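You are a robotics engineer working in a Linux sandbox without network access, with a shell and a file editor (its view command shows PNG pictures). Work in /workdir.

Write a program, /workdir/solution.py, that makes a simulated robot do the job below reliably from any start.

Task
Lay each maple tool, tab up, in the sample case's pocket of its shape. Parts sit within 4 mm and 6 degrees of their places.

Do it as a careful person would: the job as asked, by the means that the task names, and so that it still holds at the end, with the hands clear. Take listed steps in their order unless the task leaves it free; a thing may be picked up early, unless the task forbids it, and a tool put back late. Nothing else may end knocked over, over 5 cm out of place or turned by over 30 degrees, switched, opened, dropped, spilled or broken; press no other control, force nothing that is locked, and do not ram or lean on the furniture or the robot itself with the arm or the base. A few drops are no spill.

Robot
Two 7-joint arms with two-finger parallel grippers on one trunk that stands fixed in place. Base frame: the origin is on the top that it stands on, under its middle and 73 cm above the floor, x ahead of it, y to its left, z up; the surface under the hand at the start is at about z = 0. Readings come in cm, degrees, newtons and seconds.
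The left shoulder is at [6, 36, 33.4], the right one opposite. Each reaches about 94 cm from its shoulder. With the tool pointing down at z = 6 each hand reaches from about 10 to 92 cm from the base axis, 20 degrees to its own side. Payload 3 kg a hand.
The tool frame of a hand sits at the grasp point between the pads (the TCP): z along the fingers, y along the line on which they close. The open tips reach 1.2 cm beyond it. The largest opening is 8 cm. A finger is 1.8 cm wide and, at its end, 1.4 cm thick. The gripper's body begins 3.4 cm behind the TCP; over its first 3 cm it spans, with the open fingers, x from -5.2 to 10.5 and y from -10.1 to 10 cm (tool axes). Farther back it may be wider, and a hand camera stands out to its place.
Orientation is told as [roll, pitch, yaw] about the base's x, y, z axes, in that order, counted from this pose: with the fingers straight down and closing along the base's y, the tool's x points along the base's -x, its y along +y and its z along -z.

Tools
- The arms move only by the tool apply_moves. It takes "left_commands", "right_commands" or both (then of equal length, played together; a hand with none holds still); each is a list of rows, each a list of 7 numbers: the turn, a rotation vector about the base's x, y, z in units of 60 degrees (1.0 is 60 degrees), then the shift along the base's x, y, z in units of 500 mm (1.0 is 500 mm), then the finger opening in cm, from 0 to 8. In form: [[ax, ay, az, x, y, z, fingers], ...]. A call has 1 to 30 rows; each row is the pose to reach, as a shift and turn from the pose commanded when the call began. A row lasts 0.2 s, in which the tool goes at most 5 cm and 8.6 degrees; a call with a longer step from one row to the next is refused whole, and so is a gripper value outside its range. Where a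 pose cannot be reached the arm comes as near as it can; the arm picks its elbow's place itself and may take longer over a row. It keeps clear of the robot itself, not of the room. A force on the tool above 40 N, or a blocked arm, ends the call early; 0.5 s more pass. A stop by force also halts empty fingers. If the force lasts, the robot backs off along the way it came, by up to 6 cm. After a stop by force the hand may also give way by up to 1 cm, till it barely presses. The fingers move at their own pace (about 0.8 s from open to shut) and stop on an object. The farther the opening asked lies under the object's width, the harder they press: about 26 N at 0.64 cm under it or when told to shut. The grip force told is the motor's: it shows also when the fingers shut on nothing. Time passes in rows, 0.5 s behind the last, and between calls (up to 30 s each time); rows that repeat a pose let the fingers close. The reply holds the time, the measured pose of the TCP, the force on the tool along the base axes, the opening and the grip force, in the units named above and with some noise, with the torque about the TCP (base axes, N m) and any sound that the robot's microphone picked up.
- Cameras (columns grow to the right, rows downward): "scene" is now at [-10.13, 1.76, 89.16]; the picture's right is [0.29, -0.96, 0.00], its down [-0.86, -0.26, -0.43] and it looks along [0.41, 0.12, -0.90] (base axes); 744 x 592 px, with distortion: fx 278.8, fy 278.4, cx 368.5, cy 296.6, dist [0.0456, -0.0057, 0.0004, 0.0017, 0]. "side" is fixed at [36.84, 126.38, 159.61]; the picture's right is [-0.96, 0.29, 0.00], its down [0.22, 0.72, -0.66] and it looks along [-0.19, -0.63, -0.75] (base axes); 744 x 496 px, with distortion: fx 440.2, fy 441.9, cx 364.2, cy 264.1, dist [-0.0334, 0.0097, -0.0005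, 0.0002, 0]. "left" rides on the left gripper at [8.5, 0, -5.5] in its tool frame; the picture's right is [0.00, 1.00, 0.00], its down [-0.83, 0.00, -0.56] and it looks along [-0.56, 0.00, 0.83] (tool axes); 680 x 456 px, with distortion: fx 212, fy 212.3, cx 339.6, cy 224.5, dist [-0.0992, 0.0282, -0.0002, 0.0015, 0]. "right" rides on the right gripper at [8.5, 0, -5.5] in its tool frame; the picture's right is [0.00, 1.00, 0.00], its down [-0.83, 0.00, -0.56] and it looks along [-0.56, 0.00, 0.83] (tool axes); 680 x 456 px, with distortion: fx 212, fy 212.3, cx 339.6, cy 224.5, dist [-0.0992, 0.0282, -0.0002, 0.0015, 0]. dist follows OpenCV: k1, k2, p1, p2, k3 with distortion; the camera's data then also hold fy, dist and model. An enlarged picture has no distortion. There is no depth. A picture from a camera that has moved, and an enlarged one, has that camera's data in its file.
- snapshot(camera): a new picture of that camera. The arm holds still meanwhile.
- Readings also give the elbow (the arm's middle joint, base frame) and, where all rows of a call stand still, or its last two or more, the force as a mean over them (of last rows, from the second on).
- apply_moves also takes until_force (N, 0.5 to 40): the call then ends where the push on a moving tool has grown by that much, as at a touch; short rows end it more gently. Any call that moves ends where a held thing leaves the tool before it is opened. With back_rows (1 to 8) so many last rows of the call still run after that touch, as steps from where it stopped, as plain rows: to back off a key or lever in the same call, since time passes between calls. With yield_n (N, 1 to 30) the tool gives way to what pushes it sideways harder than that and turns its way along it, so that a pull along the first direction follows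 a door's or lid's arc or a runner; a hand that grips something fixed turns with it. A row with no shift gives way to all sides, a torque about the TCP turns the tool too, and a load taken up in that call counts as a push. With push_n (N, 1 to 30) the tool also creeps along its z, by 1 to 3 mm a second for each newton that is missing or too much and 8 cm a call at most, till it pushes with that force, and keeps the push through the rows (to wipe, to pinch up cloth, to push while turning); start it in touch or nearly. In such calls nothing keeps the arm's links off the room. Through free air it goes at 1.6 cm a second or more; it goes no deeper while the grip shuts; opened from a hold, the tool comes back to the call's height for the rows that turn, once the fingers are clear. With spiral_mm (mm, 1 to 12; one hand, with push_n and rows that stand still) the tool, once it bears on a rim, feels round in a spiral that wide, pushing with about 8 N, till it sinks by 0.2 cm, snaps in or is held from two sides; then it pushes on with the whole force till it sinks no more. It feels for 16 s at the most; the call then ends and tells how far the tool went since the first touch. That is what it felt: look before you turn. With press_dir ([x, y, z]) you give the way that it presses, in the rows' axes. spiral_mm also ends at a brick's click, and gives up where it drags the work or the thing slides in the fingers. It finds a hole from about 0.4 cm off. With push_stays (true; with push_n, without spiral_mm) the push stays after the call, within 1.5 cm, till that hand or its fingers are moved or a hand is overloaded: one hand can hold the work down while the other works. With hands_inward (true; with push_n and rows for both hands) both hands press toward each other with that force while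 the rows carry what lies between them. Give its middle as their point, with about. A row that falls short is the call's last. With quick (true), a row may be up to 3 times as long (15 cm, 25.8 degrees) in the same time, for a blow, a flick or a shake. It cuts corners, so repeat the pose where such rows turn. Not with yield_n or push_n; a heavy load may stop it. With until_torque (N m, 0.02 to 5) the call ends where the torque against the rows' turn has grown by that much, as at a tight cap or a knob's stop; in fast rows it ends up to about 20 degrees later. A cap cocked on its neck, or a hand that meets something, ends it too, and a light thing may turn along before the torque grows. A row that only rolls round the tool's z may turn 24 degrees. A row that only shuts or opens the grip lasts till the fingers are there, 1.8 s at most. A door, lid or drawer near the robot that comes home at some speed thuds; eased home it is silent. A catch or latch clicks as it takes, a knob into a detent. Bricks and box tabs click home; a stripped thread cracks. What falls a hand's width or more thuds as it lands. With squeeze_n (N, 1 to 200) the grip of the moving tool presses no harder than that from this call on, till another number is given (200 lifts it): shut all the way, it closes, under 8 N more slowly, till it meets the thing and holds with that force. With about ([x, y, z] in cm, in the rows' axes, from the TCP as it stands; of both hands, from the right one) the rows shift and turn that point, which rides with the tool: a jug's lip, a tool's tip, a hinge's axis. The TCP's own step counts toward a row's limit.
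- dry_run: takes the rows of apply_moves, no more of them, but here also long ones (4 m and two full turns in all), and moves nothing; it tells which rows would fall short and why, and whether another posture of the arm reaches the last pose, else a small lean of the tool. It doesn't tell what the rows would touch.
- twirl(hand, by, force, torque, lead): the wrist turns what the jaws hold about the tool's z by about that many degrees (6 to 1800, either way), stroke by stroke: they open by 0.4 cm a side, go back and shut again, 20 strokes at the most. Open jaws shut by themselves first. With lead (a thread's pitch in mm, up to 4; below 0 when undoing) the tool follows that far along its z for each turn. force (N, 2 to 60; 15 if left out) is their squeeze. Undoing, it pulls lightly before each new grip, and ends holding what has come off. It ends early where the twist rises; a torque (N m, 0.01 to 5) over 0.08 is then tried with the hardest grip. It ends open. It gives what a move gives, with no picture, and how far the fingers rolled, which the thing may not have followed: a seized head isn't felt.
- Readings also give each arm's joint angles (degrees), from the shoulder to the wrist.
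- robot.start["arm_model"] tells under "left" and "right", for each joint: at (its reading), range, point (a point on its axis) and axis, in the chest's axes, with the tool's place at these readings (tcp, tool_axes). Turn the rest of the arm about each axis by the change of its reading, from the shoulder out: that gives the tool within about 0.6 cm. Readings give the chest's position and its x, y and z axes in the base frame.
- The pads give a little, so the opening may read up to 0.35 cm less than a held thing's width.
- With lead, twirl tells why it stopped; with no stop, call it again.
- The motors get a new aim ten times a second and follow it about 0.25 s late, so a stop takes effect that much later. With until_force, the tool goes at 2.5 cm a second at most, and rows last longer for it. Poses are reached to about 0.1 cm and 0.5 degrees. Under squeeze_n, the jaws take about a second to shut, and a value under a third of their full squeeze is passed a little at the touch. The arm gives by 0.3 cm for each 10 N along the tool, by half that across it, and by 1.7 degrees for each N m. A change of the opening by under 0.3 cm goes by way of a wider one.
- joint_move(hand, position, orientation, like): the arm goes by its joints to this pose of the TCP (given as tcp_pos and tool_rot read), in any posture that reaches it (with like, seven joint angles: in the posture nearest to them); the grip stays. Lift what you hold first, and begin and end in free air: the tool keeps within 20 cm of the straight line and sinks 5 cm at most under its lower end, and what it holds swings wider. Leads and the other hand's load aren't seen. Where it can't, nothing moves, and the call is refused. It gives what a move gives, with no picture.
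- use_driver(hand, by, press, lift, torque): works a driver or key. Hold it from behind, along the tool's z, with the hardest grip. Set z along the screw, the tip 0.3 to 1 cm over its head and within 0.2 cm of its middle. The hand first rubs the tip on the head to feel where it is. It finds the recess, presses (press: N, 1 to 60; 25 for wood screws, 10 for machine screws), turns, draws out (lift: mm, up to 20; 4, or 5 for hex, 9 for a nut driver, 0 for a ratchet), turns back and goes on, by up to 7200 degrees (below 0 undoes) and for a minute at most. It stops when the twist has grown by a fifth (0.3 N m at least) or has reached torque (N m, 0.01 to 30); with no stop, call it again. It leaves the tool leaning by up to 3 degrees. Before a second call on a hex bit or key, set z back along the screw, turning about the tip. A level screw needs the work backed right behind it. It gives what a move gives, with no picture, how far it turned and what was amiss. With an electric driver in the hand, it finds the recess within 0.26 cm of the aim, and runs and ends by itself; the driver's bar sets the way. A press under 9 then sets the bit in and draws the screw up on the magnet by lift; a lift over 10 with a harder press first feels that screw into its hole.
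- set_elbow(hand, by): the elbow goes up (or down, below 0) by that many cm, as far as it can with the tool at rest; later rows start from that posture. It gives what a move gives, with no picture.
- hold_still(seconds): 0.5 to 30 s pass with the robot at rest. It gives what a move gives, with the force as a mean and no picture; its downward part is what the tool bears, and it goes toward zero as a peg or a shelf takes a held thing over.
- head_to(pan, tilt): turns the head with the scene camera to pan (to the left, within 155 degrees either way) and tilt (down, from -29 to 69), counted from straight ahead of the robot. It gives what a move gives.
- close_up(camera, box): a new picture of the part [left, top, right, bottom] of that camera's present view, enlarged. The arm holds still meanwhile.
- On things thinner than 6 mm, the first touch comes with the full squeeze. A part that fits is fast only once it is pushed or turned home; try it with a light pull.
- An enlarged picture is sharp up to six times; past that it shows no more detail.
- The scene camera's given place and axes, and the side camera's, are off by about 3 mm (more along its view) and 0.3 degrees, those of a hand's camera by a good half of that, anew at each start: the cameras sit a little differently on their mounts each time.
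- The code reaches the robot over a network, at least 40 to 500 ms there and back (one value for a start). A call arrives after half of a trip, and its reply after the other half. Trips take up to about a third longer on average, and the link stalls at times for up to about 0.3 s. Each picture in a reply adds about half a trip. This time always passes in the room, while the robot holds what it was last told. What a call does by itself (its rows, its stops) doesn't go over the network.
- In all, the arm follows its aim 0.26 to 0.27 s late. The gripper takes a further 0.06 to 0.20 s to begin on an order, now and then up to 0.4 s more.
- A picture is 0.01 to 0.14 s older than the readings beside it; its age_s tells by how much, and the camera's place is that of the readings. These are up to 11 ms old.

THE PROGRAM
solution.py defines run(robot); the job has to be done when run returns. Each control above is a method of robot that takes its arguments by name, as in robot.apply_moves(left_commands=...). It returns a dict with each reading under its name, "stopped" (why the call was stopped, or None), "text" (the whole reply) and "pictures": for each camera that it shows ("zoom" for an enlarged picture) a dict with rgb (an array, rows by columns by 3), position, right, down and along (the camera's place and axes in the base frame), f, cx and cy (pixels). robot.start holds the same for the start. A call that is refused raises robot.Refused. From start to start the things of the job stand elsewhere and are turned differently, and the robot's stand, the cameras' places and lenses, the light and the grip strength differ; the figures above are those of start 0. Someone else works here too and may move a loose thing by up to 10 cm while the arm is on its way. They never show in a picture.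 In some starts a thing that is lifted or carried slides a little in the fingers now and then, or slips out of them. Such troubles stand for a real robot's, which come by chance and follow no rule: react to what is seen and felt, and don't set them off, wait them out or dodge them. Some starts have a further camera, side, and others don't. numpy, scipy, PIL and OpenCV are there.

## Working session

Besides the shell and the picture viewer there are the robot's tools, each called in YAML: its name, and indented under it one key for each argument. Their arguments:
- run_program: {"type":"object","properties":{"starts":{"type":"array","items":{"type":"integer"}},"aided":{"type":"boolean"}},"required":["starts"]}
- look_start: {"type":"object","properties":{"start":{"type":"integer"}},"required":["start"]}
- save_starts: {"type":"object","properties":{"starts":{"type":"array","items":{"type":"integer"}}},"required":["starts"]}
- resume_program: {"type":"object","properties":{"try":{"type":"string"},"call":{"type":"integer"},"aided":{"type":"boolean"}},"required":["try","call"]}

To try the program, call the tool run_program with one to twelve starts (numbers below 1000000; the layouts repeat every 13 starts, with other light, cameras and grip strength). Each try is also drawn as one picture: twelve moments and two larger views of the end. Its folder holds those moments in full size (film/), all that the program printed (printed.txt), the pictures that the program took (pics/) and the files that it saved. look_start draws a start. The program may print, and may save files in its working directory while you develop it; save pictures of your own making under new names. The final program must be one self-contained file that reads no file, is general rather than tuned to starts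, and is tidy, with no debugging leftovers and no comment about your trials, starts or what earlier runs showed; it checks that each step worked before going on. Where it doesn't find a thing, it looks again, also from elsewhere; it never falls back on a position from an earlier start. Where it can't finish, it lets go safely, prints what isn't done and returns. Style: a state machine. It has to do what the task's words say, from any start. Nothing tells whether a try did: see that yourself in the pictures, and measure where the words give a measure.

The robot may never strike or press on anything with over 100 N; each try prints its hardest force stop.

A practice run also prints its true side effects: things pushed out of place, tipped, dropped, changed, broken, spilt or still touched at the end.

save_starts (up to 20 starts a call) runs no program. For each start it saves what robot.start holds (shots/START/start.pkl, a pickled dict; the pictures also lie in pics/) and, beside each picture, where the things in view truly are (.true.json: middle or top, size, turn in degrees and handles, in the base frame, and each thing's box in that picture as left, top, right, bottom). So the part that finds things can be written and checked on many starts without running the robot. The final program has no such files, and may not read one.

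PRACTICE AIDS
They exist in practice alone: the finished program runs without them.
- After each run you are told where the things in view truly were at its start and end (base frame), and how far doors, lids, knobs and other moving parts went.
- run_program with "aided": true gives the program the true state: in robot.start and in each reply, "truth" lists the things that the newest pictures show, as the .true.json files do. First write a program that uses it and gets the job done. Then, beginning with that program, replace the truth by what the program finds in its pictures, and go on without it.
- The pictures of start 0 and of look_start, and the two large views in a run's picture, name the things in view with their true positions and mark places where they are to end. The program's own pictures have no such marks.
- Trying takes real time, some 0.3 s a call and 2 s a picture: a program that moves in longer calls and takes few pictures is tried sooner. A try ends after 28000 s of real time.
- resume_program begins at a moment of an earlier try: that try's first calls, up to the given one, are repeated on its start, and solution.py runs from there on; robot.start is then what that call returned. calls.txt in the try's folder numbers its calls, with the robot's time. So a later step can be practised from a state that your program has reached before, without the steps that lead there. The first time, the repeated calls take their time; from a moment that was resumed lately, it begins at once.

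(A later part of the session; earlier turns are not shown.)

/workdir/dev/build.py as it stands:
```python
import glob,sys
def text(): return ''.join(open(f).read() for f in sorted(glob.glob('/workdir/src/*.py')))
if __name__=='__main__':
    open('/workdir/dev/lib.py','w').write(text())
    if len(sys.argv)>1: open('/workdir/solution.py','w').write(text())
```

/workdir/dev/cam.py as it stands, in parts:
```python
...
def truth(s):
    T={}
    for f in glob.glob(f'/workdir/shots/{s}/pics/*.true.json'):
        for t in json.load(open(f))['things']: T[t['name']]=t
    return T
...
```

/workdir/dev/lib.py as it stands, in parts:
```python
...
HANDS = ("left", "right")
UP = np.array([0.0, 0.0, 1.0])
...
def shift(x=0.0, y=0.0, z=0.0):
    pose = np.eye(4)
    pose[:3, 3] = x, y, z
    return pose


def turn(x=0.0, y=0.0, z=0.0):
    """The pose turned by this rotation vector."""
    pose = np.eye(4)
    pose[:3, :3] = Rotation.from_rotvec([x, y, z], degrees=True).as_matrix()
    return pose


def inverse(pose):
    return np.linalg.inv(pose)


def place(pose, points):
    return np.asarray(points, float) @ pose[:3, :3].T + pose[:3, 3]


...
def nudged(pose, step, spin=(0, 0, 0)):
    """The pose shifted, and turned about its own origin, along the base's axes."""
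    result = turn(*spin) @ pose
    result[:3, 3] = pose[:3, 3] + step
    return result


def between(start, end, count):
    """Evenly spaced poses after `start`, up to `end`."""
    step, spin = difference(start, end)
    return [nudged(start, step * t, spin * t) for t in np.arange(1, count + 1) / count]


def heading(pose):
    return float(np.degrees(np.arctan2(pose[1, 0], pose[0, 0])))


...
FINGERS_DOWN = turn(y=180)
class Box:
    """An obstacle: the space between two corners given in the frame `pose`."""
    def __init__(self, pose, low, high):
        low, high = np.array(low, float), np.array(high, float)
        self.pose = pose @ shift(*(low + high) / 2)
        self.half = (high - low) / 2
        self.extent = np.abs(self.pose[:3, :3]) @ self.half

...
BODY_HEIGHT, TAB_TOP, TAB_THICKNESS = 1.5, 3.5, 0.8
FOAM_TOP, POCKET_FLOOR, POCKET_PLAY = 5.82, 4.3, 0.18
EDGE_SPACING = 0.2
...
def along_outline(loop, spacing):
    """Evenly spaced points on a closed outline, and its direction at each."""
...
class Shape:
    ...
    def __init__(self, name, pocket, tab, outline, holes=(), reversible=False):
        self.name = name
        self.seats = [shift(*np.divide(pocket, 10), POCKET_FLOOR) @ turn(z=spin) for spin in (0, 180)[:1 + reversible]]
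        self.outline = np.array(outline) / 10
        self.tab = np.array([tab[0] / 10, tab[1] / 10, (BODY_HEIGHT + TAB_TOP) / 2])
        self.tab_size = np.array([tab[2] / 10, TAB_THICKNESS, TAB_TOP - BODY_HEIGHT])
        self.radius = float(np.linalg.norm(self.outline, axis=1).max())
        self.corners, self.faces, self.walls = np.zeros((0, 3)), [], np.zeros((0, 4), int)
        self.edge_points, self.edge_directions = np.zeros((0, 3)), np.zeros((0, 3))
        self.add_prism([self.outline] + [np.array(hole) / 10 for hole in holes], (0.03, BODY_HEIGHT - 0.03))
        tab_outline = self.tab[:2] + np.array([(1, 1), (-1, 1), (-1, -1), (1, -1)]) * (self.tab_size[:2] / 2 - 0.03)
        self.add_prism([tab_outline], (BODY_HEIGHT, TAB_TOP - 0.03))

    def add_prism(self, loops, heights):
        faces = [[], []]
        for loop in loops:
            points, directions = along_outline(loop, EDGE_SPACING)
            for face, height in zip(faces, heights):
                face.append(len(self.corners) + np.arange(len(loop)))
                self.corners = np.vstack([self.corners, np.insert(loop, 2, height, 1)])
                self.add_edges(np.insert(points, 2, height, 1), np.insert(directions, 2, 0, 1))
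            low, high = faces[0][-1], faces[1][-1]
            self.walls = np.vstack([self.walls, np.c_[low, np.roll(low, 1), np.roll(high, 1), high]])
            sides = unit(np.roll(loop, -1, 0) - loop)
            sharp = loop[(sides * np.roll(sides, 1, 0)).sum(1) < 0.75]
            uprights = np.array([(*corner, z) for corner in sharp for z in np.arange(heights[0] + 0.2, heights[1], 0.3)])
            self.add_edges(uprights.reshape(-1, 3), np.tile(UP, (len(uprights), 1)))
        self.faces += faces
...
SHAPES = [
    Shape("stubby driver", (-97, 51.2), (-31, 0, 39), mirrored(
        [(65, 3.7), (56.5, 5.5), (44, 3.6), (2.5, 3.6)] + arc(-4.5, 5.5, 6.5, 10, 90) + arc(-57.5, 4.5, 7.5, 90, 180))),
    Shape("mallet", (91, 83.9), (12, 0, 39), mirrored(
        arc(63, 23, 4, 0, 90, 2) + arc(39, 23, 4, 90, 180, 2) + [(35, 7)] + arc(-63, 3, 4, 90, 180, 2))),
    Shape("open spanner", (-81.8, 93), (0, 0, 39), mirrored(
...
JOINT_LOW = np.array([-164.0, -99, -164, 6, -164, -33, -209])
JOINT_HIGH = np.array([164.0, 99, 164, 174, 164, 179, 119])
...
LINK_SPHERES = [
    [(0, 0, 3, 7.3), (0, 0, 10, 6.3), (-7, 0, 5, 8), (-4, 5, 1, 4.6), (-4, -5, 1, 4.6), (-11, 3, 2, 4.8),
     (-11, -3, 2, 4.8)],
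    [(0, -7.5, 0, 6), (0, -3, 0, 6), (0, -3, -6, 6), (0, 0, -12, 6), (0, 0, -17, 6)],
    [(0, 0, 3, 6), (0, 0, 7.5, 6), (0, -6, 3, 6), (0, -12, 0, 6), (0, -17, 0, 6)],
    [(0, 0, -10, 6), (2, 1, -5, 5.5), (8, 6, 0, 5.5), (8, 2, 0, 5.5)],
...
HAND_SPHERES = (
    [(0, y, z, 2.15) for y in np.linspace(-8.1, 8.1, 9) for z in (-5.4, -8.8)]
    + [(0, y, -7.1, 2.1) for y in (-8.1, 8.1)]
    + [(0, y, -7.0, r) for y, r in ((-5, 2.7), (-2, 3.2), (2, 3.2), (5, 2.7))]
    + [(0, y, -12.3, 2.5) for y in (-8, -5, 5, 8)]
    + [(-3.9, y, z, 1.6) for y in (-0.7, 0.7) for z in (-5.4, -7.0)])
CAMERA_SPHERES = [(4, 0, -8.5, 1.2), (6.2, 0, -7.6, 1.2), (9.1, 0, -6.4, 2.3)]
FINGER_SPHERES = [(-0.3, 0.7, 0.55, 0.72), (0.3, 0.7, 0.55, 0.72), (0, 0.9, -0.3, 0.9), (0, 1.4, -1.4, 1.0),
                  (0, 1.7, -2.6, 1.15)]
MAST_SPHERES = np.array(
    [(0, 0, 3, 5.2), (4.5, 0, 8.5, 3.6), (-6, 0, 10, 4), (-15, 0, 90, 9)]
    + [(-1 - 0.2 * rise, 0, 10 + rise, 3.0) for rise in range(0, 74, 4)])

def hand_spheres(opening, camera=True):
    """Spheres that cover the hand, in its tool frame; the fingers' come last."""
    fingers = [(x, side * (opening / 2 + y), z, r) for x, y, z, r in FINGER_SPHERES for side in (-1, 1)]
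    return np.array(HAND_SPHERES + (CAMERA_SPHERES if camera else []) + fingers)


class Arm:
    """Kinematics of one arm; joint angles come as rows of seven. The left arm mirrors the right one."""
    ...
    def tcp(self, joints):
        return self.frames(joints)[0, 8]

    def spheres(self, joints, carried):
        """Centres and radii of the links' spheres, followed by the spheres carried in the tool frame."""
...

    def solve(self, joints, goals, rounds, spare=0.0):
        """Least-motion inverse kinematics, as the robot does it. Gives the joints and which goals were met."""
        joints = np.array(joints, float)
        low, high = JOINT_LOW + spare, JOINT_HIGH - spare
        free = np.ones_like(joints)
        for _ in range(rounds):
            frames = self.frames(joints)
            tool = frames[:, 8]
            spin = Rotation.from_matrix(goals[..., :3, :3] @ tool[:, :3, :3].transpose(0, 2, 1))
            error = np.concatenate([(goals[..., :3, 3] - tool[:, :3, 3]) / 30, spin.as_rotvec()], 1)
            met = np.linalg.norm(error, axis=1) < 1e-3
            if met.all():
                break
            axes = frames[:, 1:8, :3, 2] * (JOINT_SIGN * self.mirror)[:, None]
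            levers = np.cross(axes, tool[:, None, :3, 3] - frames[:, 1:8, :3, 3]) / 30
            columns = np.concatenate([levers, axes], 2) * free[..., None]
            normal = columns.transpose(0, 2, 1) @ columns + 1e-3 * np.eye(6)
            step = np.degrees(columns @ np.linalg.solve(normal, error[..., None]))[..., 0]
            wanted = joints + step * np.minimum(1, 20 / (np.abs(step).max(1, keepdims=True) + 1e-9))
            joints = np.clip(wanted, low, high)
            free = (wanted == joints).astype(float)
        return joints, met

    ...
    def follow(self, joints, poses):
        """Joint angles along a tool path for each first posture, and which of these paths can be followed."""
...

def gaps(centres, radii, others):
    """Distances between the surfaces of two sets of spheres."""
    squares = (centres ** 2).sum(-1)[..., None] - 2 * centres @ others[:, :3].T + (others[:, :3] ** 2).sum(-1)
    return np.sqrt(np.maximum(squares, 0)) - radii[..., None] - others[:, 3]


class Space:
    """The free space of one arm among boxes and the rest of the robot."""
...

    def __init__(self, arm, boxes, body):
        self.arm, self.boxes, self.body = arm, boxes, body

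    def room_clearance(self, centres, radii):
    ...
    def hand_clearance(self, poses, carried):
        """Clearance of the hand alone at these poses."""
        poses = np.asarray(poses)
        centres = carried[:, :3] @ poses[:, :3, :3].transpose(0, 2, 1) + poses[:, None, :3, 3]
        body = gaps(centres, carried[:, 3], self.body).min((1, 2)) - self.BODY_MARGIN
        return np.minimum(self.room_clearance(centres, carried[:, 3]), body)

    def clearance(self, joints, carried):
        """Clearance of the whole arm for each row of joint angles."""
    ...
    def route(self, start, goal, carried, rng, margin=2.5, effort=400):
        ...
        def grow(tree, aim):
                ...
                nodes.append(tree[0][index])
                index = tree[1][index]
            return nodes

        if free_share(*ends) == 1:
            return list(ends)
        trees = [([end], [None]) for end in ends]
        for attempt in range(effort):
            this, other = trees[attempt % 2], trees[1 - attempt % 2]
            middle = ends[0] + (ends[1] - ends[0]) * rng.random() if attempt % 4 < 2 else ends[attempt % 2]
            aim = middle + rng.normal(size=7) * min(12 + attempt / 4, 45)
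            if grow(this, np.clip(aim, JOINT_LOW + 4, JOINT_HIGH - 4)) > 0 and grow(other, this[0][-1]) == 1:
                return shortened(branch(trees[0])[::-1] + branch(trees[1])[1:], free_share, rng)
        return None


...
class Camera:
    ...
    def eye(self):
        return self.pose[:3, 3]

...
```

View /workdir/v/a.png

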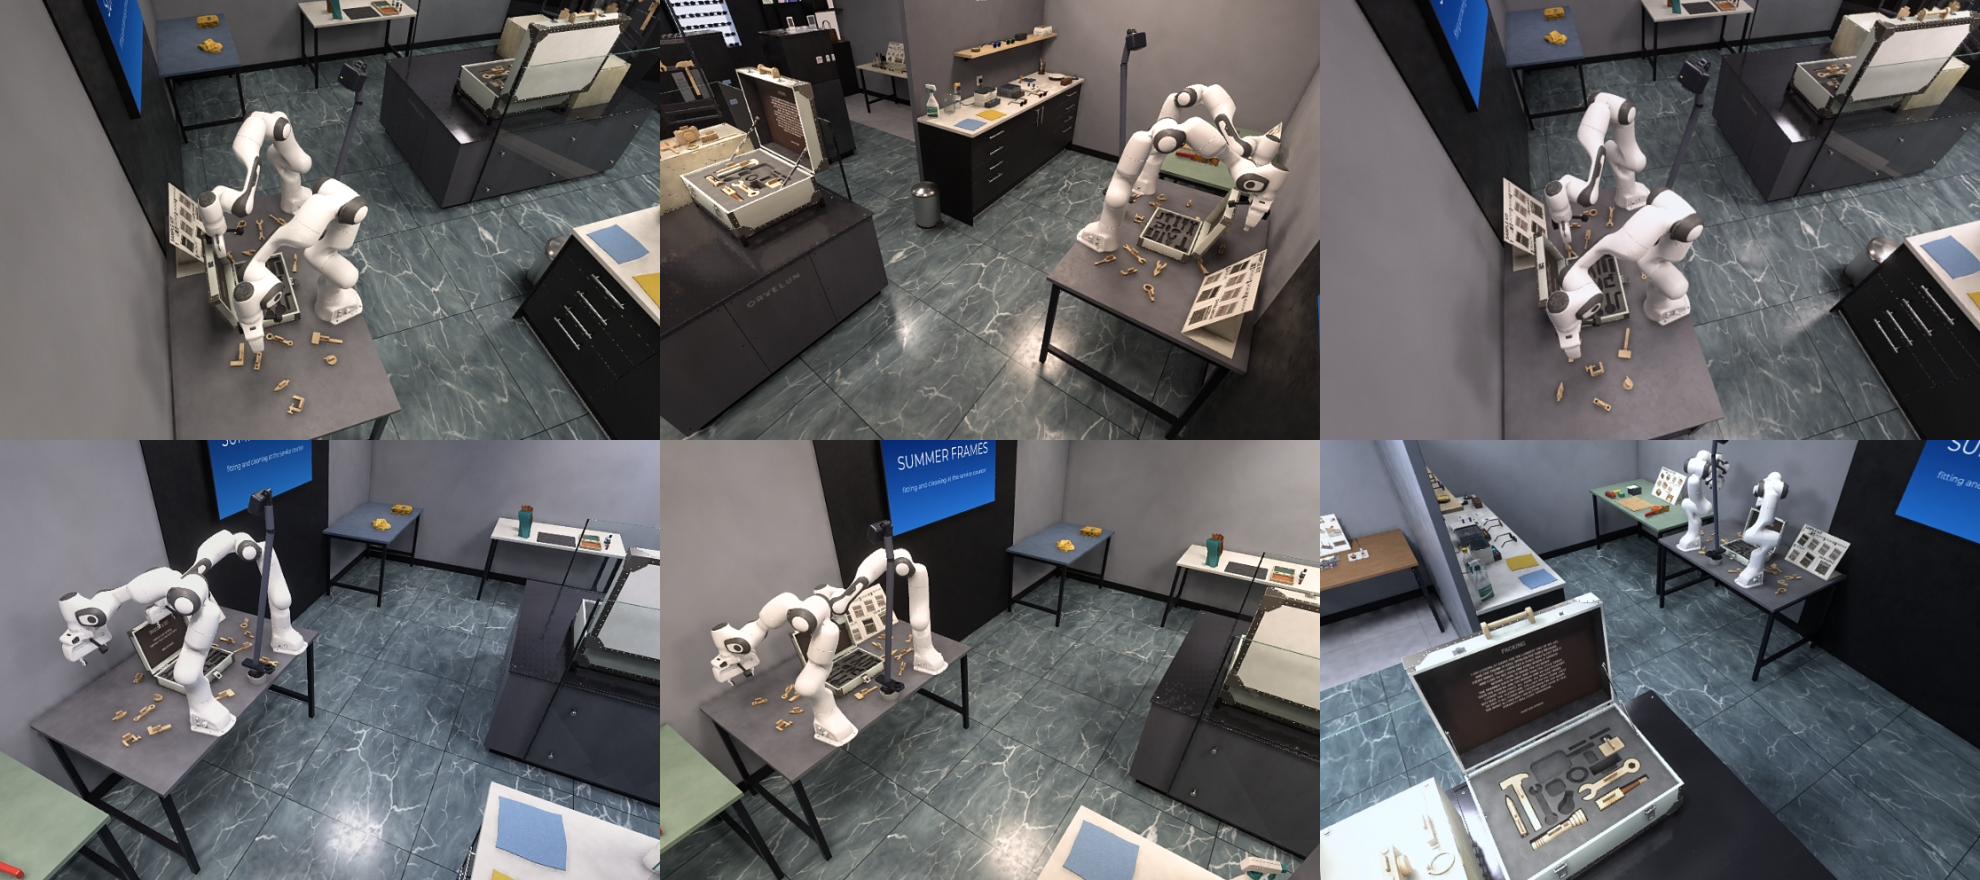

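```bash
cd /workdir; python3 - <<'EOF'
import re
p='src/10_shapes.py';s=open(p).read()
s=s.replace('''        self.add_prism([tab_outline], (BODY_HEIGHT, TAB_TOP - 0.03))
''','''        self.add_prism([tab_outline], (BODY_HEIGHT, TAB_TOP - 0.03))
        self.spheres = np.array([(*point, 0.75, 0.7) for point in along_outline(self.outline, 0.1)[0][::14]])
        self.pocket_points, self.pocket_directions = self.pocket_rim()

    def pocket_rim(self):
        """Points on the rim of its pocket, and the rim's direction there, in the case's frame."""
        points, directions = along_outline(self.outline, EDGE_SPACING)
        rim = points + POCKET_PLAY * directions[:, ::-1] * [1, -1]
        foam = rim + 0.2 * directions[:, ::-1] * [1, -1]
        clear = np.linalg.norm(foam[:, None] - points, axis=2).min(1) > POCKET_PLAY + 0.18
        return np.insert(rim + self.seats[0][:2, 3], 2, FOAM_TOP, 1)[clear], np.insert(directions, 2, 0, 1)[clear]

    def boxes(self, pose):
        body = Box(pose, [*self.outline.min(0), 0], [*self.outline.max(0), BODY_HEIGHT])
        return [body, Box(pose, self.tab - self.tab_size / 2, self.tab + self.tab_size / 2)]
''')
s+='''

# The case's frame is on the table under its middle: x runs along the hinge to the right, y toward the hinge.
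CASE_HALF, CASE_HEIGHT, CASE_RIM = np.array([18.0, 13.1]), 6.4, 1.0
LID_HINGE = shift(0, 13.5, 6.5) @ turn(x=-12)
TABLE_LOW, TABLE_HIGH = np.array([-68.0, -40.0]), np.array([68.0, 45.0])

# The leaflet's frame is on the table under the middle of its board's lower edge, with y pointing away from the reader.
LEAFLET_BOARD, LEAFLET_HALF_WIDTH, LEAFLET_LENGTH, LEAFLET_DEPTH = turn(x=-28), 21.0, 30.0, 19.5


def case_boxes(case):
    (x, y), rim = CASE_HALF, CASE_RIM
    spans = [([-x, -y, 0], [x, y, FOAM_TOP]), ([-3, -y - 3.2, 0], [3, -y, 5.8]),
             ([-x, -y, 0], [x, rim - y, CASE_HEIGHT]), ([-x, y - rim, 0], [x, y + 1, CASE_HEIGHT]),
             ([-x, -y, 0], [rim - x, y, CASE_HEIGHT]), ([x - rim, -y, 0], [x, y, CASE_HEIGHT])]
    return [Box(case, *span) for span in spans] + [Box(case @ LID_HINGE, [-x, 0, 0], [x, 4.4, 27])]


def leaflet_boxes(leaflet):
    half = LEAFLET_HALF_WIDTH
    return [Box(leaflet @ LEAFLET_BOARD, [-half, -0.3, 0], [half, 5, LEAFLET_LENGTH]),
            Box(leaflet, [-half, 6, 0], [half, LEAFLET_DEPTH, 10])]
'''
open(p,'w').write(s)

p='src/20_arm.py';s=open(p).read()
s=s.replace('''def hand_spheres(opening, camera=True):
    """Spheres that cover the hand, in its tool frame; the fingers' come last."""
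    fingers = [(x, side * (opening / 2 + y), z, r) for x, y, z, r in FINGER_SPHERES for side in (-1, 1)]
    return np.array(HAND_SPHERES + (CAMERA_SPHERES if camera else []) + fingers)
''','''def hand_spheres(opening, margin=0.5, camera=True):
    """Spheres that cover the hand, in its tool frame, with a margin round all but the fingers."""
    fingers = [(x, side * (opening / 2 + y), z, r) for x, y, z, r in FINGER_SPHERES for side in (-1, 1)]
    return np.vstack([np.array(HAND_SPHERES + (CAMERA_SPHERES if camera else [])) + [0, 0, 0, margin], fingers])


def placed_spheres(pose, spheres):
    return np.c_[place(pose, spheres[:, :3]), spheres[:, 3]]
''')
s=s.replace('''    def solve(self, joints''','''    def cover(self, joints, carried):
        """The spheres that cover the arm in one posture."""
        centres, radii = self.spheres(joints, carried)
        return np.c_[centres[0], radii]

    def solve(self, joints''')
s=s.replace('''def gaps(''','''ARMS = {hand: Arm(hand) for hand in HANDS}
PARKED = np.array([-80.0, -15, 0, 125, 0, 70, 0])


def other(hand):
    return HANDS[1 - HANDS.index(hand)]


def gaps(''')
s=s.replace('''    def __init__(self, arm, boxes, body):
        self.arm, self.boxes, self.body = arm, boxes, body
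''','''    def __init__(self, hand, boxes, other_joints=PARKED):
        self.arm, self.boxes = ARMS[hand], boxes
        self.body = np.vstack([ARMS[other(hand)].cover(other_joints, hand_spheres(8)), MAST_SPHERES,
                               placed_spheres(self.arm.base, np.array(LINK_SPHERES[0], float))])
''')
s=s.replace("this, other = trees[attempt % 2], trees[1 - attempt % 2]","this, that = trees[attempt % 2], trees[1 - attempt % 2]").replace("grow(other, this","grow(that, this")
open(p,'w').write(s)
EOF
cat > src/50_plan.py <<'EOF'


# ---------------------------------------------------------------- planning grasps and carries

STANDOFF = 4.5
CARRY_HEIGHT = POCKET_FLOOR + TAB_TOP + 1.3
PICK_PLAY, RELEASE_PLAY = 1.8, 0.9


@dataclass
class Grasp:
    """The hand's pose in a tool's frame, and the width between the pads."""
    pose: np.ndarray
    width: float
    cost: float


def grasps(shape):
    """Grasps across the tab or from end to end of it, with the hand leaning about its closing line."""
    options = []
    for spin, lean in itertools.product((0, 90, 180, 270), (0, 12, -12, 24, -24, 36, 46)):
        crosswise, angle = spin % 180 == 0, np.radians(lean)
        height = BODY_HEIGHT + 0.25 + 1.25 * np.cos(angle) + 0.85 * abs(np.sin(angle))
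        pose = (shift(*shape.tab[:2], height) @ turn(z=spin) @ FINGERS_DOWN @ shift(x=-0.45 * np.sin(angle))
                @ turn(y=lean))
        options.append(Grasp(pose, shape.tab_size[int(crosswise)], abs(lean) / 12 + (0 if crosswise else 3.5)))
    return options


def raised(pose, height):
    return nudged(pose, height * UP)


def hover_height(target):
    """How far over its place a tool is brought before it is lowered."""
    return CARRY_HEIGHT - target[2, 3] if target[2, 3] > 1 else STANDOFF


def strain(joints):
    """How awkward postures are."""
    spare = np.minimum(joints - JOINT_LOW, JOINT_HIGH - joints)
    return np.maximum(25 - spare, 0).sum(-1) / 15 + np.abs(joints[..., 2]) / 60 + np.abs(joints[..., 4]) / 120


def can_lower(space, joints, pose, height, hand):
    """Which postures, with the hand at this height over the pose, can take it straight down there."""
    trails, good = space.arm.follow(joints, between(raised(pose, height), pose, 3))
    if good.any():
        good[good] = space.clearance(trails[good].reshape(-1, 7), hand).reshape(-1, 4).min(1) > 0
    return good


def postures_over(space, pose, height, hand):
    """Postures from which the hand can go straight down to the pose, the easiest first."""
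    if space.hand_clearance([pose, raised(pose, height)], hand).min() <= 0:
        return []
    joints = space.arm.postures(raised(pose, height))
    joints = joints[can_lower(space, joints, pose, height, hand)] if len(joints) else joints
    chosen = []
    for posture in joints[np.argsort(strain(joints))]:
        if all(np.abs(posture - known).max() > 20 for known in chosen):
            chosen.append(posture)
    return chosen


def level_paths(start, end, rng, count=150, steps=36):
    """Hand paths, the cheapest first, along which the load turns about the vertical only, apart from any tilt
    that it has to lose. Each rises to the carrying height and passes one further point."""
    spin = Rotation.from_matrix(end[:3, :3] @ start[:3, :3].T)
    yaw = (np.degrees(2 * np.arctan2(*spin.as_quat()[2:])) + 180) % 360 - 180
    tilt = (Rotation.from_rotvec(-yaw * UP, degrees=True) * spin).as_rotvec()
    first, last = start[:3, 3], end[:3, 3]
    paths, costs = [], []
    for index in range(count):
        wide = 0.0 if index < 2 else rng.uniform(0.2, 1)
        level = max(first[2], last[2]) + wide * rng.choice([0, 0, 8, 30]) * rng.random()
        sweep = yaw - 360 * np.sign(yaw) * (index % 2)
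        lifted = np.r_[first[:2] + wide * rng.normal(size=2) * rng.choice([0, 10]), level]
        middle = np.r_[(first[:2] + last[:2]) / 2 + wide * rng.normal(size=2) * 16, level]
        keys = np.c_[[first, lifted, middle, np.r_[last[:2], level], last],
                     [0, 0, 0.5 + wide * rng.uniform(-0.5, 0.5), 1, 1]]
        legs = np.linalg.norm(np.diff(keys, axis=0) * [1, 1, 1, sweep / 3], axis=1) + 1e-6
        marks = np.linspace(0, legs.sum(), steps + 1)[1:]
        samples = np.transpose([np.interp(marks, np.r_[0, legs.cumsum()], column) for column in keys.T])
        turned = Rotation.from_rotvec(samples[:, 3:] * sweep * UP, degrees=True) * Rotation.from_rotvec(
            samples[:, 3:] * tilt)
        poses = np.tile(np.eye(4), (steps, 1, 1))
        poses[:, :3, :3], poses[:, :3, 3] = turned.as_matrix() @ start[:3, :3], samples[:, :3]
        paths.append(poses)
        costs.append(legs.sum() + 2 * level)
    return np.array(paths)[np.argsort(costs)]


def level_carry(space, joints, put, height, loaded, hand, rng):
    """A free, level path from this posture to a pose over `put` from which the hand can be lowered, or None."""
    start = space.arm.tcp(joints)
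    paths = level_paths(start, raised(put, height), rng)
    away = np.linalg.norm(paths[:, :, None, :3, 3] - [start[:3, 3], raised(put, height)[:3, 3]], axis=-1).min(-1)
    needed = np.clip(0.15 * (away - 2), 0, 0.8)
    for chunk in np.array_split(np.arange(len(paths)), [4, 30, 80]):
        free = space.hand_clearance(paths[chunk].reshape(-1, 4, 4), loaded).reshape(len(chunk), -1) > needed[chunk]
        chunk = chunk[free.all(1)]
        if len(chunk):
            trails, good = space.arm.follow(np.tile(joints, (len(chunk), 1)), paths[chunk].swapaxes(0, 1))
            for index, trail in zip(chunk[good], trails[good]):
                if (can_lower(space, trail[-1], put, height, hand)[0]
                        and (space.clearance(trail[1:], loaded) > needed[index]).all()):
                    return paths[index]
    return None


def loaded_spheres(shape, grasp_pose, width):
    return np.vstack([hand_spheres(width), placed_spheres(inverse(grasp_pose), shape.spheres)])


@dataclass
class Transfer:
    """How a tool gets to a target: `posture` has the hand over the tool, ready to go down."""
    hand: str
    shape: Shape
    grasp: Grasp
    posture: np.ndarray
    target: np.ndarray
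    level: bool = True


def pick_options(spaces, shape, pose):
    """Hands and grasps, the best first, with the postures in which they reach the tool."""
    def cost(option):
        hand, grasp = option
        distance = np.linalg.norm((pose - ARMS[hand].base)[:2, 3])
        return grasp.cost + abs(distance - 45) / 15

    for hand, grasp in sorted(itertools.product(HANDS, grasps(shape)), key=cost):
        postures = postures_over(spaces[hand], pose @ grasp.pose, STANDOFF, hand_spheres(grasp.width + PICK_PLAY))
        if postures:
            yield hand, grasp, postures


def plan_transfer(spaces, shape, options, targets, rng, patience=6):
    """The best transfer to one of the targets; one with a level carry, if there is any."""
    fallback = None
    for hand, grasp, postures in options:
        space, open_hand = spaces[hand], hand_spheres(grasp.width + RELEASE_PLAY)
        for target in targets:
            put, height = target @ grasp.pose, hover_height(target)
            if not postures_over(space, put, height, open_hand):
                continue
            loaded = loaded_spheres(shape, grasp.pose, grasp.width)
            for posture in postures[:3]:
                if level_carry(space, posture, put, height, loaded, open_hand, rng) is not None:
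                    return Transfer(hand, shape, grasp, posture, target)
            fallback = fallback or Transfer(hand, shape, grasp, postures[0], target, level=False)
            patience -= 1
        if patience <= 0:
            break
    return fallback
EOF
cd dev; python3 build.py; cat > feas.py <<'EOF'
from cam import *
from lib import *
import time,sys
np.set_printoptions(precision=1,suppress=True,linewidth=150)
S={s.name:s for s in SHAPES}
def tpose(t): return shift(*t['centre'][:2])@turn(z=t['yaw'])
LEAF={0:(64,-25,-90),3:(64,-35,-90),4:(64,-45,-90),5:(59,-50,-90),8:(64,-45,-90),9:(64,-45,-90),11:(64,-45,-90)}
def world(s):
    T=truth(s);case=tpose(T['sample case'])
    l=T.get('leaflet');x,y,a=(*l['centre'][:2],l['yaw']) if l else LEAF[s]
    leaf=shift(x,y)@turn(z=a)@shift(0,-9.65)
    fixed=case_boxes(case)+leaflet_boxes(leaf)+[Box(case,[-300,TABLE_HIGH[1],0],[300,60,200])]
    return case,fixed,{n:tpose(T['maple '+n]) for n in S}
if __name__=='__main__':
  rng=np.random.default_rng(0)
  for s in map(int,sys.argv[1:]):
    case,fixed,poses=world(s)
    for sh in SHAPES:
        t0=time.time()
        boxes=fixed+[b for n,p in poses.items() if n!=sh.name for b in S[n].boxes(p)]
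        spaces={h:Space(h,boxes) for h in HANDS}
        tr=plan_transfer(spaces,sh,pick_options(spaces,sh,poses[sh.name]),[case@x for x in sh.seats],rng)
        p=poses[sh.name]
        if tr is None: print(s,sh.name,p[:2,3],round(heading(p)),'NONE; picks',[(h,round(g.cost,1)) for h,g,_ in pick_options(spaces,sh,p)][:6],round(time.time()-t0,1))
        elif tr.grasp.cost>0 or not tr.level: print(s,sh.name,p[:2,3],round(heading(p)),tr.hand,round(tr.grasp.cost,1),'' if tr.level else 'NOT LEVEL',tr.posture,round(time.time()-t0,1))
        poses[sh.name]=case@sh.seats[0]
EOF
export OMP_NUM_THREADS=1 OPENBLAS_NUM_THREADS=1; (python3 feas.py 0 1 2 3 4 5 > /tmp/f1.txt &  python3 feas.py 6 7 8 9 10 11 12 > /tmp/f2.txt; wait); cat /tmp/f1.txt /tmp/f2.txt
```

```text
0 stubby driver [ 16.8 -25. ] -55 NONE; picks [('left', 1.0), ('left', 1.0), ('left', 2.0), ('left', 2.0), ('left', 3.0), ('left', 3.5)] 0.6
0 mallet [12.  51.7] -26 NONE; picks [('left', 6.5), ('left', 7.3)] 0.3
0 open spanner [ 27.8 -21. ] 85 left 4.5  [  68.    34.6   -1.   108.2   16.2   44.  -130.3] 0.8
0 ring spanner [32.1 45.6] 144 left 3.5  [-127.    23.4   84.9  170.   -72.4   24.5   82.4] 9.9
0 pliers [34.1 -5.5] -24 right 3.5  [ 46.6  11.2   0.  152.6   0.   16.2 -19.4] 0.2
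0 tape measure [13.4 61.1] 9 left 1.0  [  41.9   45.4  -81.1  170.    72.1   40.8 -102.6] 0.4
0 clamp [32.  74.8] 57 left 4.5  [-55.3  16.   -3.5 142.4  31.6  25.3  59.2] 0.3
0 dusting brush [15.1  6.5] 72 right 3.5  [ 47.5  12.3  26.7 153.1 -19.3  16.8 -69.8] 0.1
0 pocket level [43.  52.5] 70 left 1.0  [-30.8  11.5   5.2 148.6  15.   29.4  30.7] 0.2
1 stubby driver [ 11.6 -50.9] -120 NONE; picks [('right', 3.8), ('right', 6.5), ('right', 7.3)] 0.3
1 mallet [ 4.6 20.1] -108 NONE; picks [('right', 1.0), ('right', 2.0), ('right', 5.5), ('right', 5.5), ('right', 6.5), ('right', 7.3)] 0.5
1 open spanner [ 21.9 -36.6] 150 NONE; picks [('right', 3.0), ('right', 3.8), ('left', 5.5)] 0.3
1 pliers [ 35.6 -40.7] -93 right 1.0  [-15.9  -0.7   8.4 168.8  43.8  17.6  43. ] 0.2
1 tape measure [18.7 29.6] 45 right 4.5  [ 77.3  38.2   0.9 105.   18.4  31.5 -72.2] 0.2
1 clamp [14.2 -3.1] 96 NONE; picks [] 0.1
1 dusting brush [ 52.8 -25.3] -55 NONE; picks [] 0.1
1 pocket level [59.  -4.4] -92 NONE; picks [] 0.3
1 angle key [ 24.1 -51.1] -123 right 3.0  [-18.1  -2.3 -37.  169.7  53.6  40.8  18.1] 2.6
2 stubby driver [ 33.4 -11.3] 74 right 3.5  [  39.3    3.7    0.   165.6    0.    10.7 -124.7] 0.4
2 mallet [24.6 49.4] 70 left 5.5  [ 80.9  42.2 -81.2 170.   51.1  41.5 103.6] 1.4
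2 open spanner [ 17.8 -24.1] -106 NONE; picks [('left', 1.0), ('left', 1.0), ('left', 2.0), ('left', 2.0), ('left', 3.0), ('right', 3.0)] 1.0
2 magnifier [ 30.  -29.2] 4 right 2.0  [ 12.1   0.8   1.4 163.3   6.   39.8   4.1] 0.6
2 clamp [40.1 57.5] 6 left 4.5  [-30.6  11.1  -5.1 149.5  25.1  27.7  37.2] 0.5
2 pocket level [39.4 71.6] 141 left 1.0  [-45.   18.8  -2.3 137.9  30.6  25.6  65.9] 0.7
2 angle key [ 9.7 -9.3] 69 NONE; picks [('left', 2.0), ('left', 2.0), ('right', 1.0), ('left', 3.0), ('right', 2.0), ('left', 4.5)] 0.7
3 stubby driver [ 24.1 -20.3] 72 left 3.5  [  73.9   33.5    0.   112.     0.    34.5 -124.1] 0.8
3 mallet [ 8.1 21. ] -116 right 3.5  [ 89.1  26.6  -0.7 124.8   0.7  28.6 113.9] 0.3
3 open spanner [  4.4 -15.3] 4 left 4.5  [  64.1   27.5   26.8  124.8  -16.5   43.7 -163.2] 0.8
3 ring spanner [34.1 47.2] 88 left 1.0  [-27.7  -0.3   6.9 167.6  33.2  20.5  35.2] 0.1
3 pliers [ 45.3 -14.4] -3 right 3.5  [ 28.4  15.1   0.  145.8   0.   19.1 -58.6] 0.1
3 tape measure [36.5 36.4] 21 left 3.5  [  81.4  -19.4 -100.   167.1  -64.8   21.2 -205. ] 1.1
3 clamp [25.9 62.9] -103 left 3.5  [-84.9   5.1  30.2 164.4 -13.1  11.5 -54.9] 1.2
3 pocket level [57.8 28.9] 107 NONE; picks [] 0.1
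3 angle key [ 28.8 -34.6] -10 right 1.0  [-112.6   72.1   81.5  170.   -83.7   76.    63.7] 0.5
3 try square [20.4 51.3] 58 left 2.0  [-160.    25.7   92.   169.   -39.5   46.1   32.1] 0.5
4 stubby driver [ 11.8 -21.8] 123 NONE; picks [] 0.1
4 mallet [12.2  5.9] 81 NONE; picks [('right', 4.5), ('left', 4.5)] 0.1
4 open spanner [ 22.8 -35.2] -91 NONE; picks [('left', 6.5), ('right', 6.5), ('left', 7.3), ('right', 7.3)] 0.3
4 tape measure [20.9 27.6] 15 right 1.0  [ 50.7  44.7  27.6  97.4 -11.9  48.7  65.7] 0.3
4 plumb bob [30.4 39.2] 46 left 1.0  [-126.2   64.3   81.1  170.   -80.6   64.1   82.7] 0.1
4 clamp [26.2 49.3] -84 left 4.5  [ 76.8  23.9 -89.7 170.   46.2  31.2 -53.7] 0.4
4 angle key [ 33.6 -50.9] 121 right 1.0  [ -33.5    0.9    3.2  165.    13.4   25.3 -164. ] 2.7
5 stubby driver [ 33.2 -35.1] -101 NONE; picks [('right', 0.0), ('right', 0.0), ('left', 0.0), ('left', 0.0), ('right', 1.0), ('right', 1.0)] 0.5
5 mallet [ 5.3 22.1] -143 NONE; picks [('right', 3.5), ('right', 4.5), ('right', 5.5), ('right', 5.5), ('right', 6.5), ('right', 7.3)] 0.3
5 open spanner [ 24.5 -34.5] 113 left 4.5  [ 44.8  58.2  37.7  81.  -25.6  50.1 -73. ] 0.9
5 ring spanner [52.6 18.1] 176 left 4.5  [ 150.1  -28.3 -136.3  138.3  -21.    20.4  -64.4] 1.1
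5 tape measure [26.3 48.3] -117 left 1.0  [  31.1  -56.   -97.   170.   -76.1   57.9 -105.7] 0.6
5 magnifier [  8.9 -60.2] 179 right 3.0  [ -1.7  -7.6 -73.  170.  -64.4  47.2 -13.3] 1.7
5 plumb bob [23.  34.1] 173 right 2.0  [  48.5   58.    31.4   76.7   -3.7   56.3 -102.8] 0.2
5 clamp [34.7 38.2] -86 left 4.5  [ -5.4   1.1  -0.2 164.4  -0.8  26.5  -0.9] 0.4
5 dusting brush [  1.9 -20.4] 139 left 4.5  [ 84.   27.6   8.  126.5  13.6  17.3 -52.9] 0.4
5 angle key [ 20.  -53.1] 108 right 2.0  [  14.5  -31.3  -90.3  170.   -43.1   46.7 -136.7] 0.9
5 try square [31.1 23.3] -89 left 1.0  [ 33.2  -0.3  -6.2 167.4 -30.5  21.3 -32.8] 0.2
6 stubby driver [  9.6 -55.3] -123 NONE; picks [('right', 3.0), ('right', 3.8), ('right', 6.5), ('right', 7.3)] 0.7
6 mallet [ 12.2 -15.9] 110 left 3.5  [ 83.5  21.2  -0.  134.8   0.   24.1 -76.5] 0.1
6 open spanner [ 33.3 -73.1] 153 right 4.5  [-39.9  15.7 -13.9 146.2 -28.4  14.9  91.1] 0.9
6 pliers [ 25.3 -49.5] -63 right 1.0  [ 73.5  43.8 -88.6 170.   74.   55.2 -24.5] 0.2
6 tape measure [15.1 23.4] 30 right 4.5  [ 80.2  29.5   1.6 122.4  19.9  19.8 -56.7] 0.2
6 clamp [12.9 13.8] -2 right 4.5  [ 83.8  25.4  -0.4 123.7  -1.1  42.9  -3.7] 0.3
6 dusting brush [ 46.1 -45.1] 145 right 4.5  [-72.5  21.3  48.9 151.2 -18.3  13.1 -63.1] 2.4
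6 pocket level [50.1 18.7] -71 left 1.0  [ 28.2  18.9  -4.9 136.  -13.   34.  -36.2] 0.5
6 try square [52.6  4.9] 12 left 4.5  [  0.4  28.6  27.5 130.5 -10.9  16.8 -43.6] 7.5
7 stubby driver [32.6 -9.5] 0 right 3.5  [ 48.4   4.8   0.  163.7   0.   11.5 -41.6] 0.3
7 mallet [ 7.  57.5] -168 left 6.5  [-95.    1.2   1.3 164.4   6.3  50.3   2.7] 2.0
7 open spanner [14.8 -8. ] 103 left 4.5  [  82.7   14.8   -3.9  144.7   33.9   23.8 -119.6] 0.5
7 tape measure [13.  25.4] -73 NONE; picks [] 0.0
7 plumb bob [24.3 48.5] -33 left 5.5  [ 31.9 -28.5 -89.4 170.  -38.9  44.3  42.1] 0.4
7 clamp [54.8 40. ] 113 NONE; picks [] 0.1
7 pocket level [43.7 53.1] -177 left 1.0  [ -58.8   13.6   25.7  158.2  -26.1   -0.8 -185.1] 0.3
7 angle key [ 19.4 -24.8] 37 left 3.8  [ 71.9  34.   -2.4 114.4  75.8  46.6  44.3] 0.3
7 try square [36.1 43.2] -180 left 4.5  [ -44.1   -1.7   36.4  169.5   44.4   18.6 -140.8] 1.3
8 stubby driver [ 41.3 -47.3] -53 right 3.5  [-14.8   4.    0.  165.1   0.   10.9 -51.8] 0.2
8 mallet [21.7 45.8] 3 NONE; picks [('left', 2.0), ('left', 2.0), ('left', 3.0), ('left', 3.8), ('left', 6.5), ('left', 7.3)] 0.9
8 open spanner [ 11.9 -21.5] -78 NONE; picks [('left', 0.0), ('left', 3.5), ('left', 3.5), ('left', 4.5), ('left', 5.5)] 0.3
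8 tape measure [ 5.6 23. ] 4 right 4.5  [ 61.2  32.2  25.9 124.3 -38.4  17.9  24. ] 0.1
8 magnifier [ 19.5 -50.6] 78 right 3.8  [-60.9   1.8  -2.5 168.1  33.7  54.2   7.7] 3.5
8 plumb bob [42.3 23.6] -8 left 3.5  [ 19.    7.3   0.  159.6   0.   13.2 101. ] 0.8
8 clamp [45.7 34.5] 91 left 3.5  [   3.4    7.4   -0.   159.3    0.    13.3 -175.6] 0.3
8 pocket level [17.5 24.1] -35 right 2.0  [ 75.5  31.9   1.3 116.1  45.5  31.   72.3] 0.1
8 angle key [ 19.6 -36.9] -63 right 3.8  [  28.5  -82.8 -113.8  170.   -66.8   87.8   76.6] 2.3
9 stubby driver [ 29.1 -29. ] 93 left 3.5  [ 54.2  51.5  21.7  82.8 -22.2  49.9 -94.2] 0.3
9 mallet [11.8 23.6] 2 right 4.5  [ 82.8  29.4   0.8 124.3   5.6  14.5 -13.9] 0.2
9 open spanner [ 22.9 -30. ] -82 NONE; picks [('left', 1.0), ('left', 2.0), ('left', 3.0), ('left', 3.8), ('right', 3.8), ('left', 4.5)] 0.6
9 ring spanner [61.7 24.8] 125 left 1.0  [-24.2  31.2  31.3 128.2 -20.2  18.  -33.9] 1.8
9 tape measure [28.3 43. ] -143 left 1.0  [-133.6   55.6   84.   170.   -75.9   59.7 -115.9] 0.1
9 clamp [52.1 49.4] 137 left 3.5  [ -14.3   16.6    0.   143.1    0.    20.3 -147.3] 0.2
9 pocket level [56.1  7.7] -46 NONE; picks [] 0.1
9 angle key [ 50.  -19.5] 70 NONE; picks [] 0.1
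10 stubby driver [  2.5 -15.2] -71 NONE; picks [('left', 2.0), ('left', 2.0)] 0.3
10 mallet [22.3 46.4] -19 NONE; picks [('left', 5.5), ('left', 5.5), ('left', 6.5), ('left', 7.3)] 0.4
10 open spanner [14.  -1.9] -95 NONE; picks [('left', 4.5), ('right', 4.5), ('left', 5.5), ('right', 5.5)] 0.1
10 ring spanner [ 2.8 53.5] 158 left 3.0  [ -63.4  -88.5 -110.7  170.   -74.3   88.7   83.2] 1.2
10 tape measure [24.9 59. ] 48 left 1.0  [-50.3  -0.4  -0.3 166.7  -1.2  25.8  -1.4] 0.1
10 clamp [36.8 54.6] -113 left 4.5  [-21.8   8.2  -6.3 154.3 -19.2  26.5 -33.3] 0.3
10 pocket level [37.9 67.8] 129 left 1.0  [-41.4  15.2  -3.9 143.7  31.   25.8  55.3] 0.5
10 try square [46.4 48.2] -85 left 2.0  [-32.9  15.6  13.  142.6  36.5  34.4  42.2] 5.9
11 stubby driver [ 32.3 -32.8] 101 left 3.5  [ 56.4  61.4  21.1  63.8 -21.8  58.4 -90.4] 0.7
11 mallet [26.6 34.7] 172 left 7.3 NOT LEVEL [ 74.5  43.9 -84.4 170.   78.6  89.5  -6.3] 2.3
11 open spanner [  8.6 -16.1] 107 left 6.5  [ 89.1  24.3  -9.3 129.   66.3  43.9  41.2] 0.7
11 pliers [ 43.9 -22.6] 177 right 4.5  [ 26.    9.2  -2.7 155.1  47.9  15.1  69.9] 0.2
11 tape measure [29.8 52.2] -48 left 1.0  [ 20.   -3.6 -60.  170.  -51.8  19.4 -37.6] 0.1
11 plumb bob [42.8 23.1] 138 NONE; picks [] 0.1
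11 clamp [50. 40.] 36 left 3.5  [ 42.3  18.1 -42.6 148.9  35.4  21.3  93.7] 0.3
11 pocket level [30.9 24.8] -174 left 3.5  [-85.2  32.3  84.6 170.  -79.6  32.7  -7.8] 0.2
11 angle key [ 21.5 -53.3] 8 right 2.0  [  33.7  -28.2  -84.5  170.   -64.3   54.6 -176.3] 5.5
12 stubby driver [ 37.2 -36.6] 99 right 3.5  [  -6.6    1.2   -0.   169.8    0.     9.1 -195.6] 0.4
12 mallet [20.6 25.6] 40 right 4.5  [ 74.4  35.2   0.9 110.6  19.7  28.6 -71.8] 0.3
12 open spanner [ 22. -56.] -153 right 4.5 NOT LEVEL [  -1.     6.2  -35.1  161.   149.8   -3.8 -122.7] 3.1
12 pliers [ 26.6 -38.5] -160 right 2.0  [-112.3   43.7   89.8  170.   -65.7   65.6 -155. ] 0.2
12 tape measure [10.8  6.6] -13 NONE; picks [] 0.1
12 clamp [33.  42.3] 82 left 4.5  [ 96.8  25.6 -89.8 170.   49.6  33.4 -51.1] 4.3
12 dusting brush [ 42.3 -37.6] -87 right 1.0  [ -9.3   5.9   8.4 159.3 -43.2  18.9 -52.5] 0.4
12 pocket level [43.3 15.4] 155 left 3.5  [ 28.9  12.2   0.  150.9   0.   16.9 -86.1] 0.2
12 angle key [  5.5 -23.1] -54 left 5.5  [ 83.9  28.4   5.3 123.4  51.2  22.2  77.3] 2.1
12 try square [54.3 12.4] 53 left 2.0  [ -34.1   40.    51.1  126.4  -13.8   37.6 -102.9] 4.3
```

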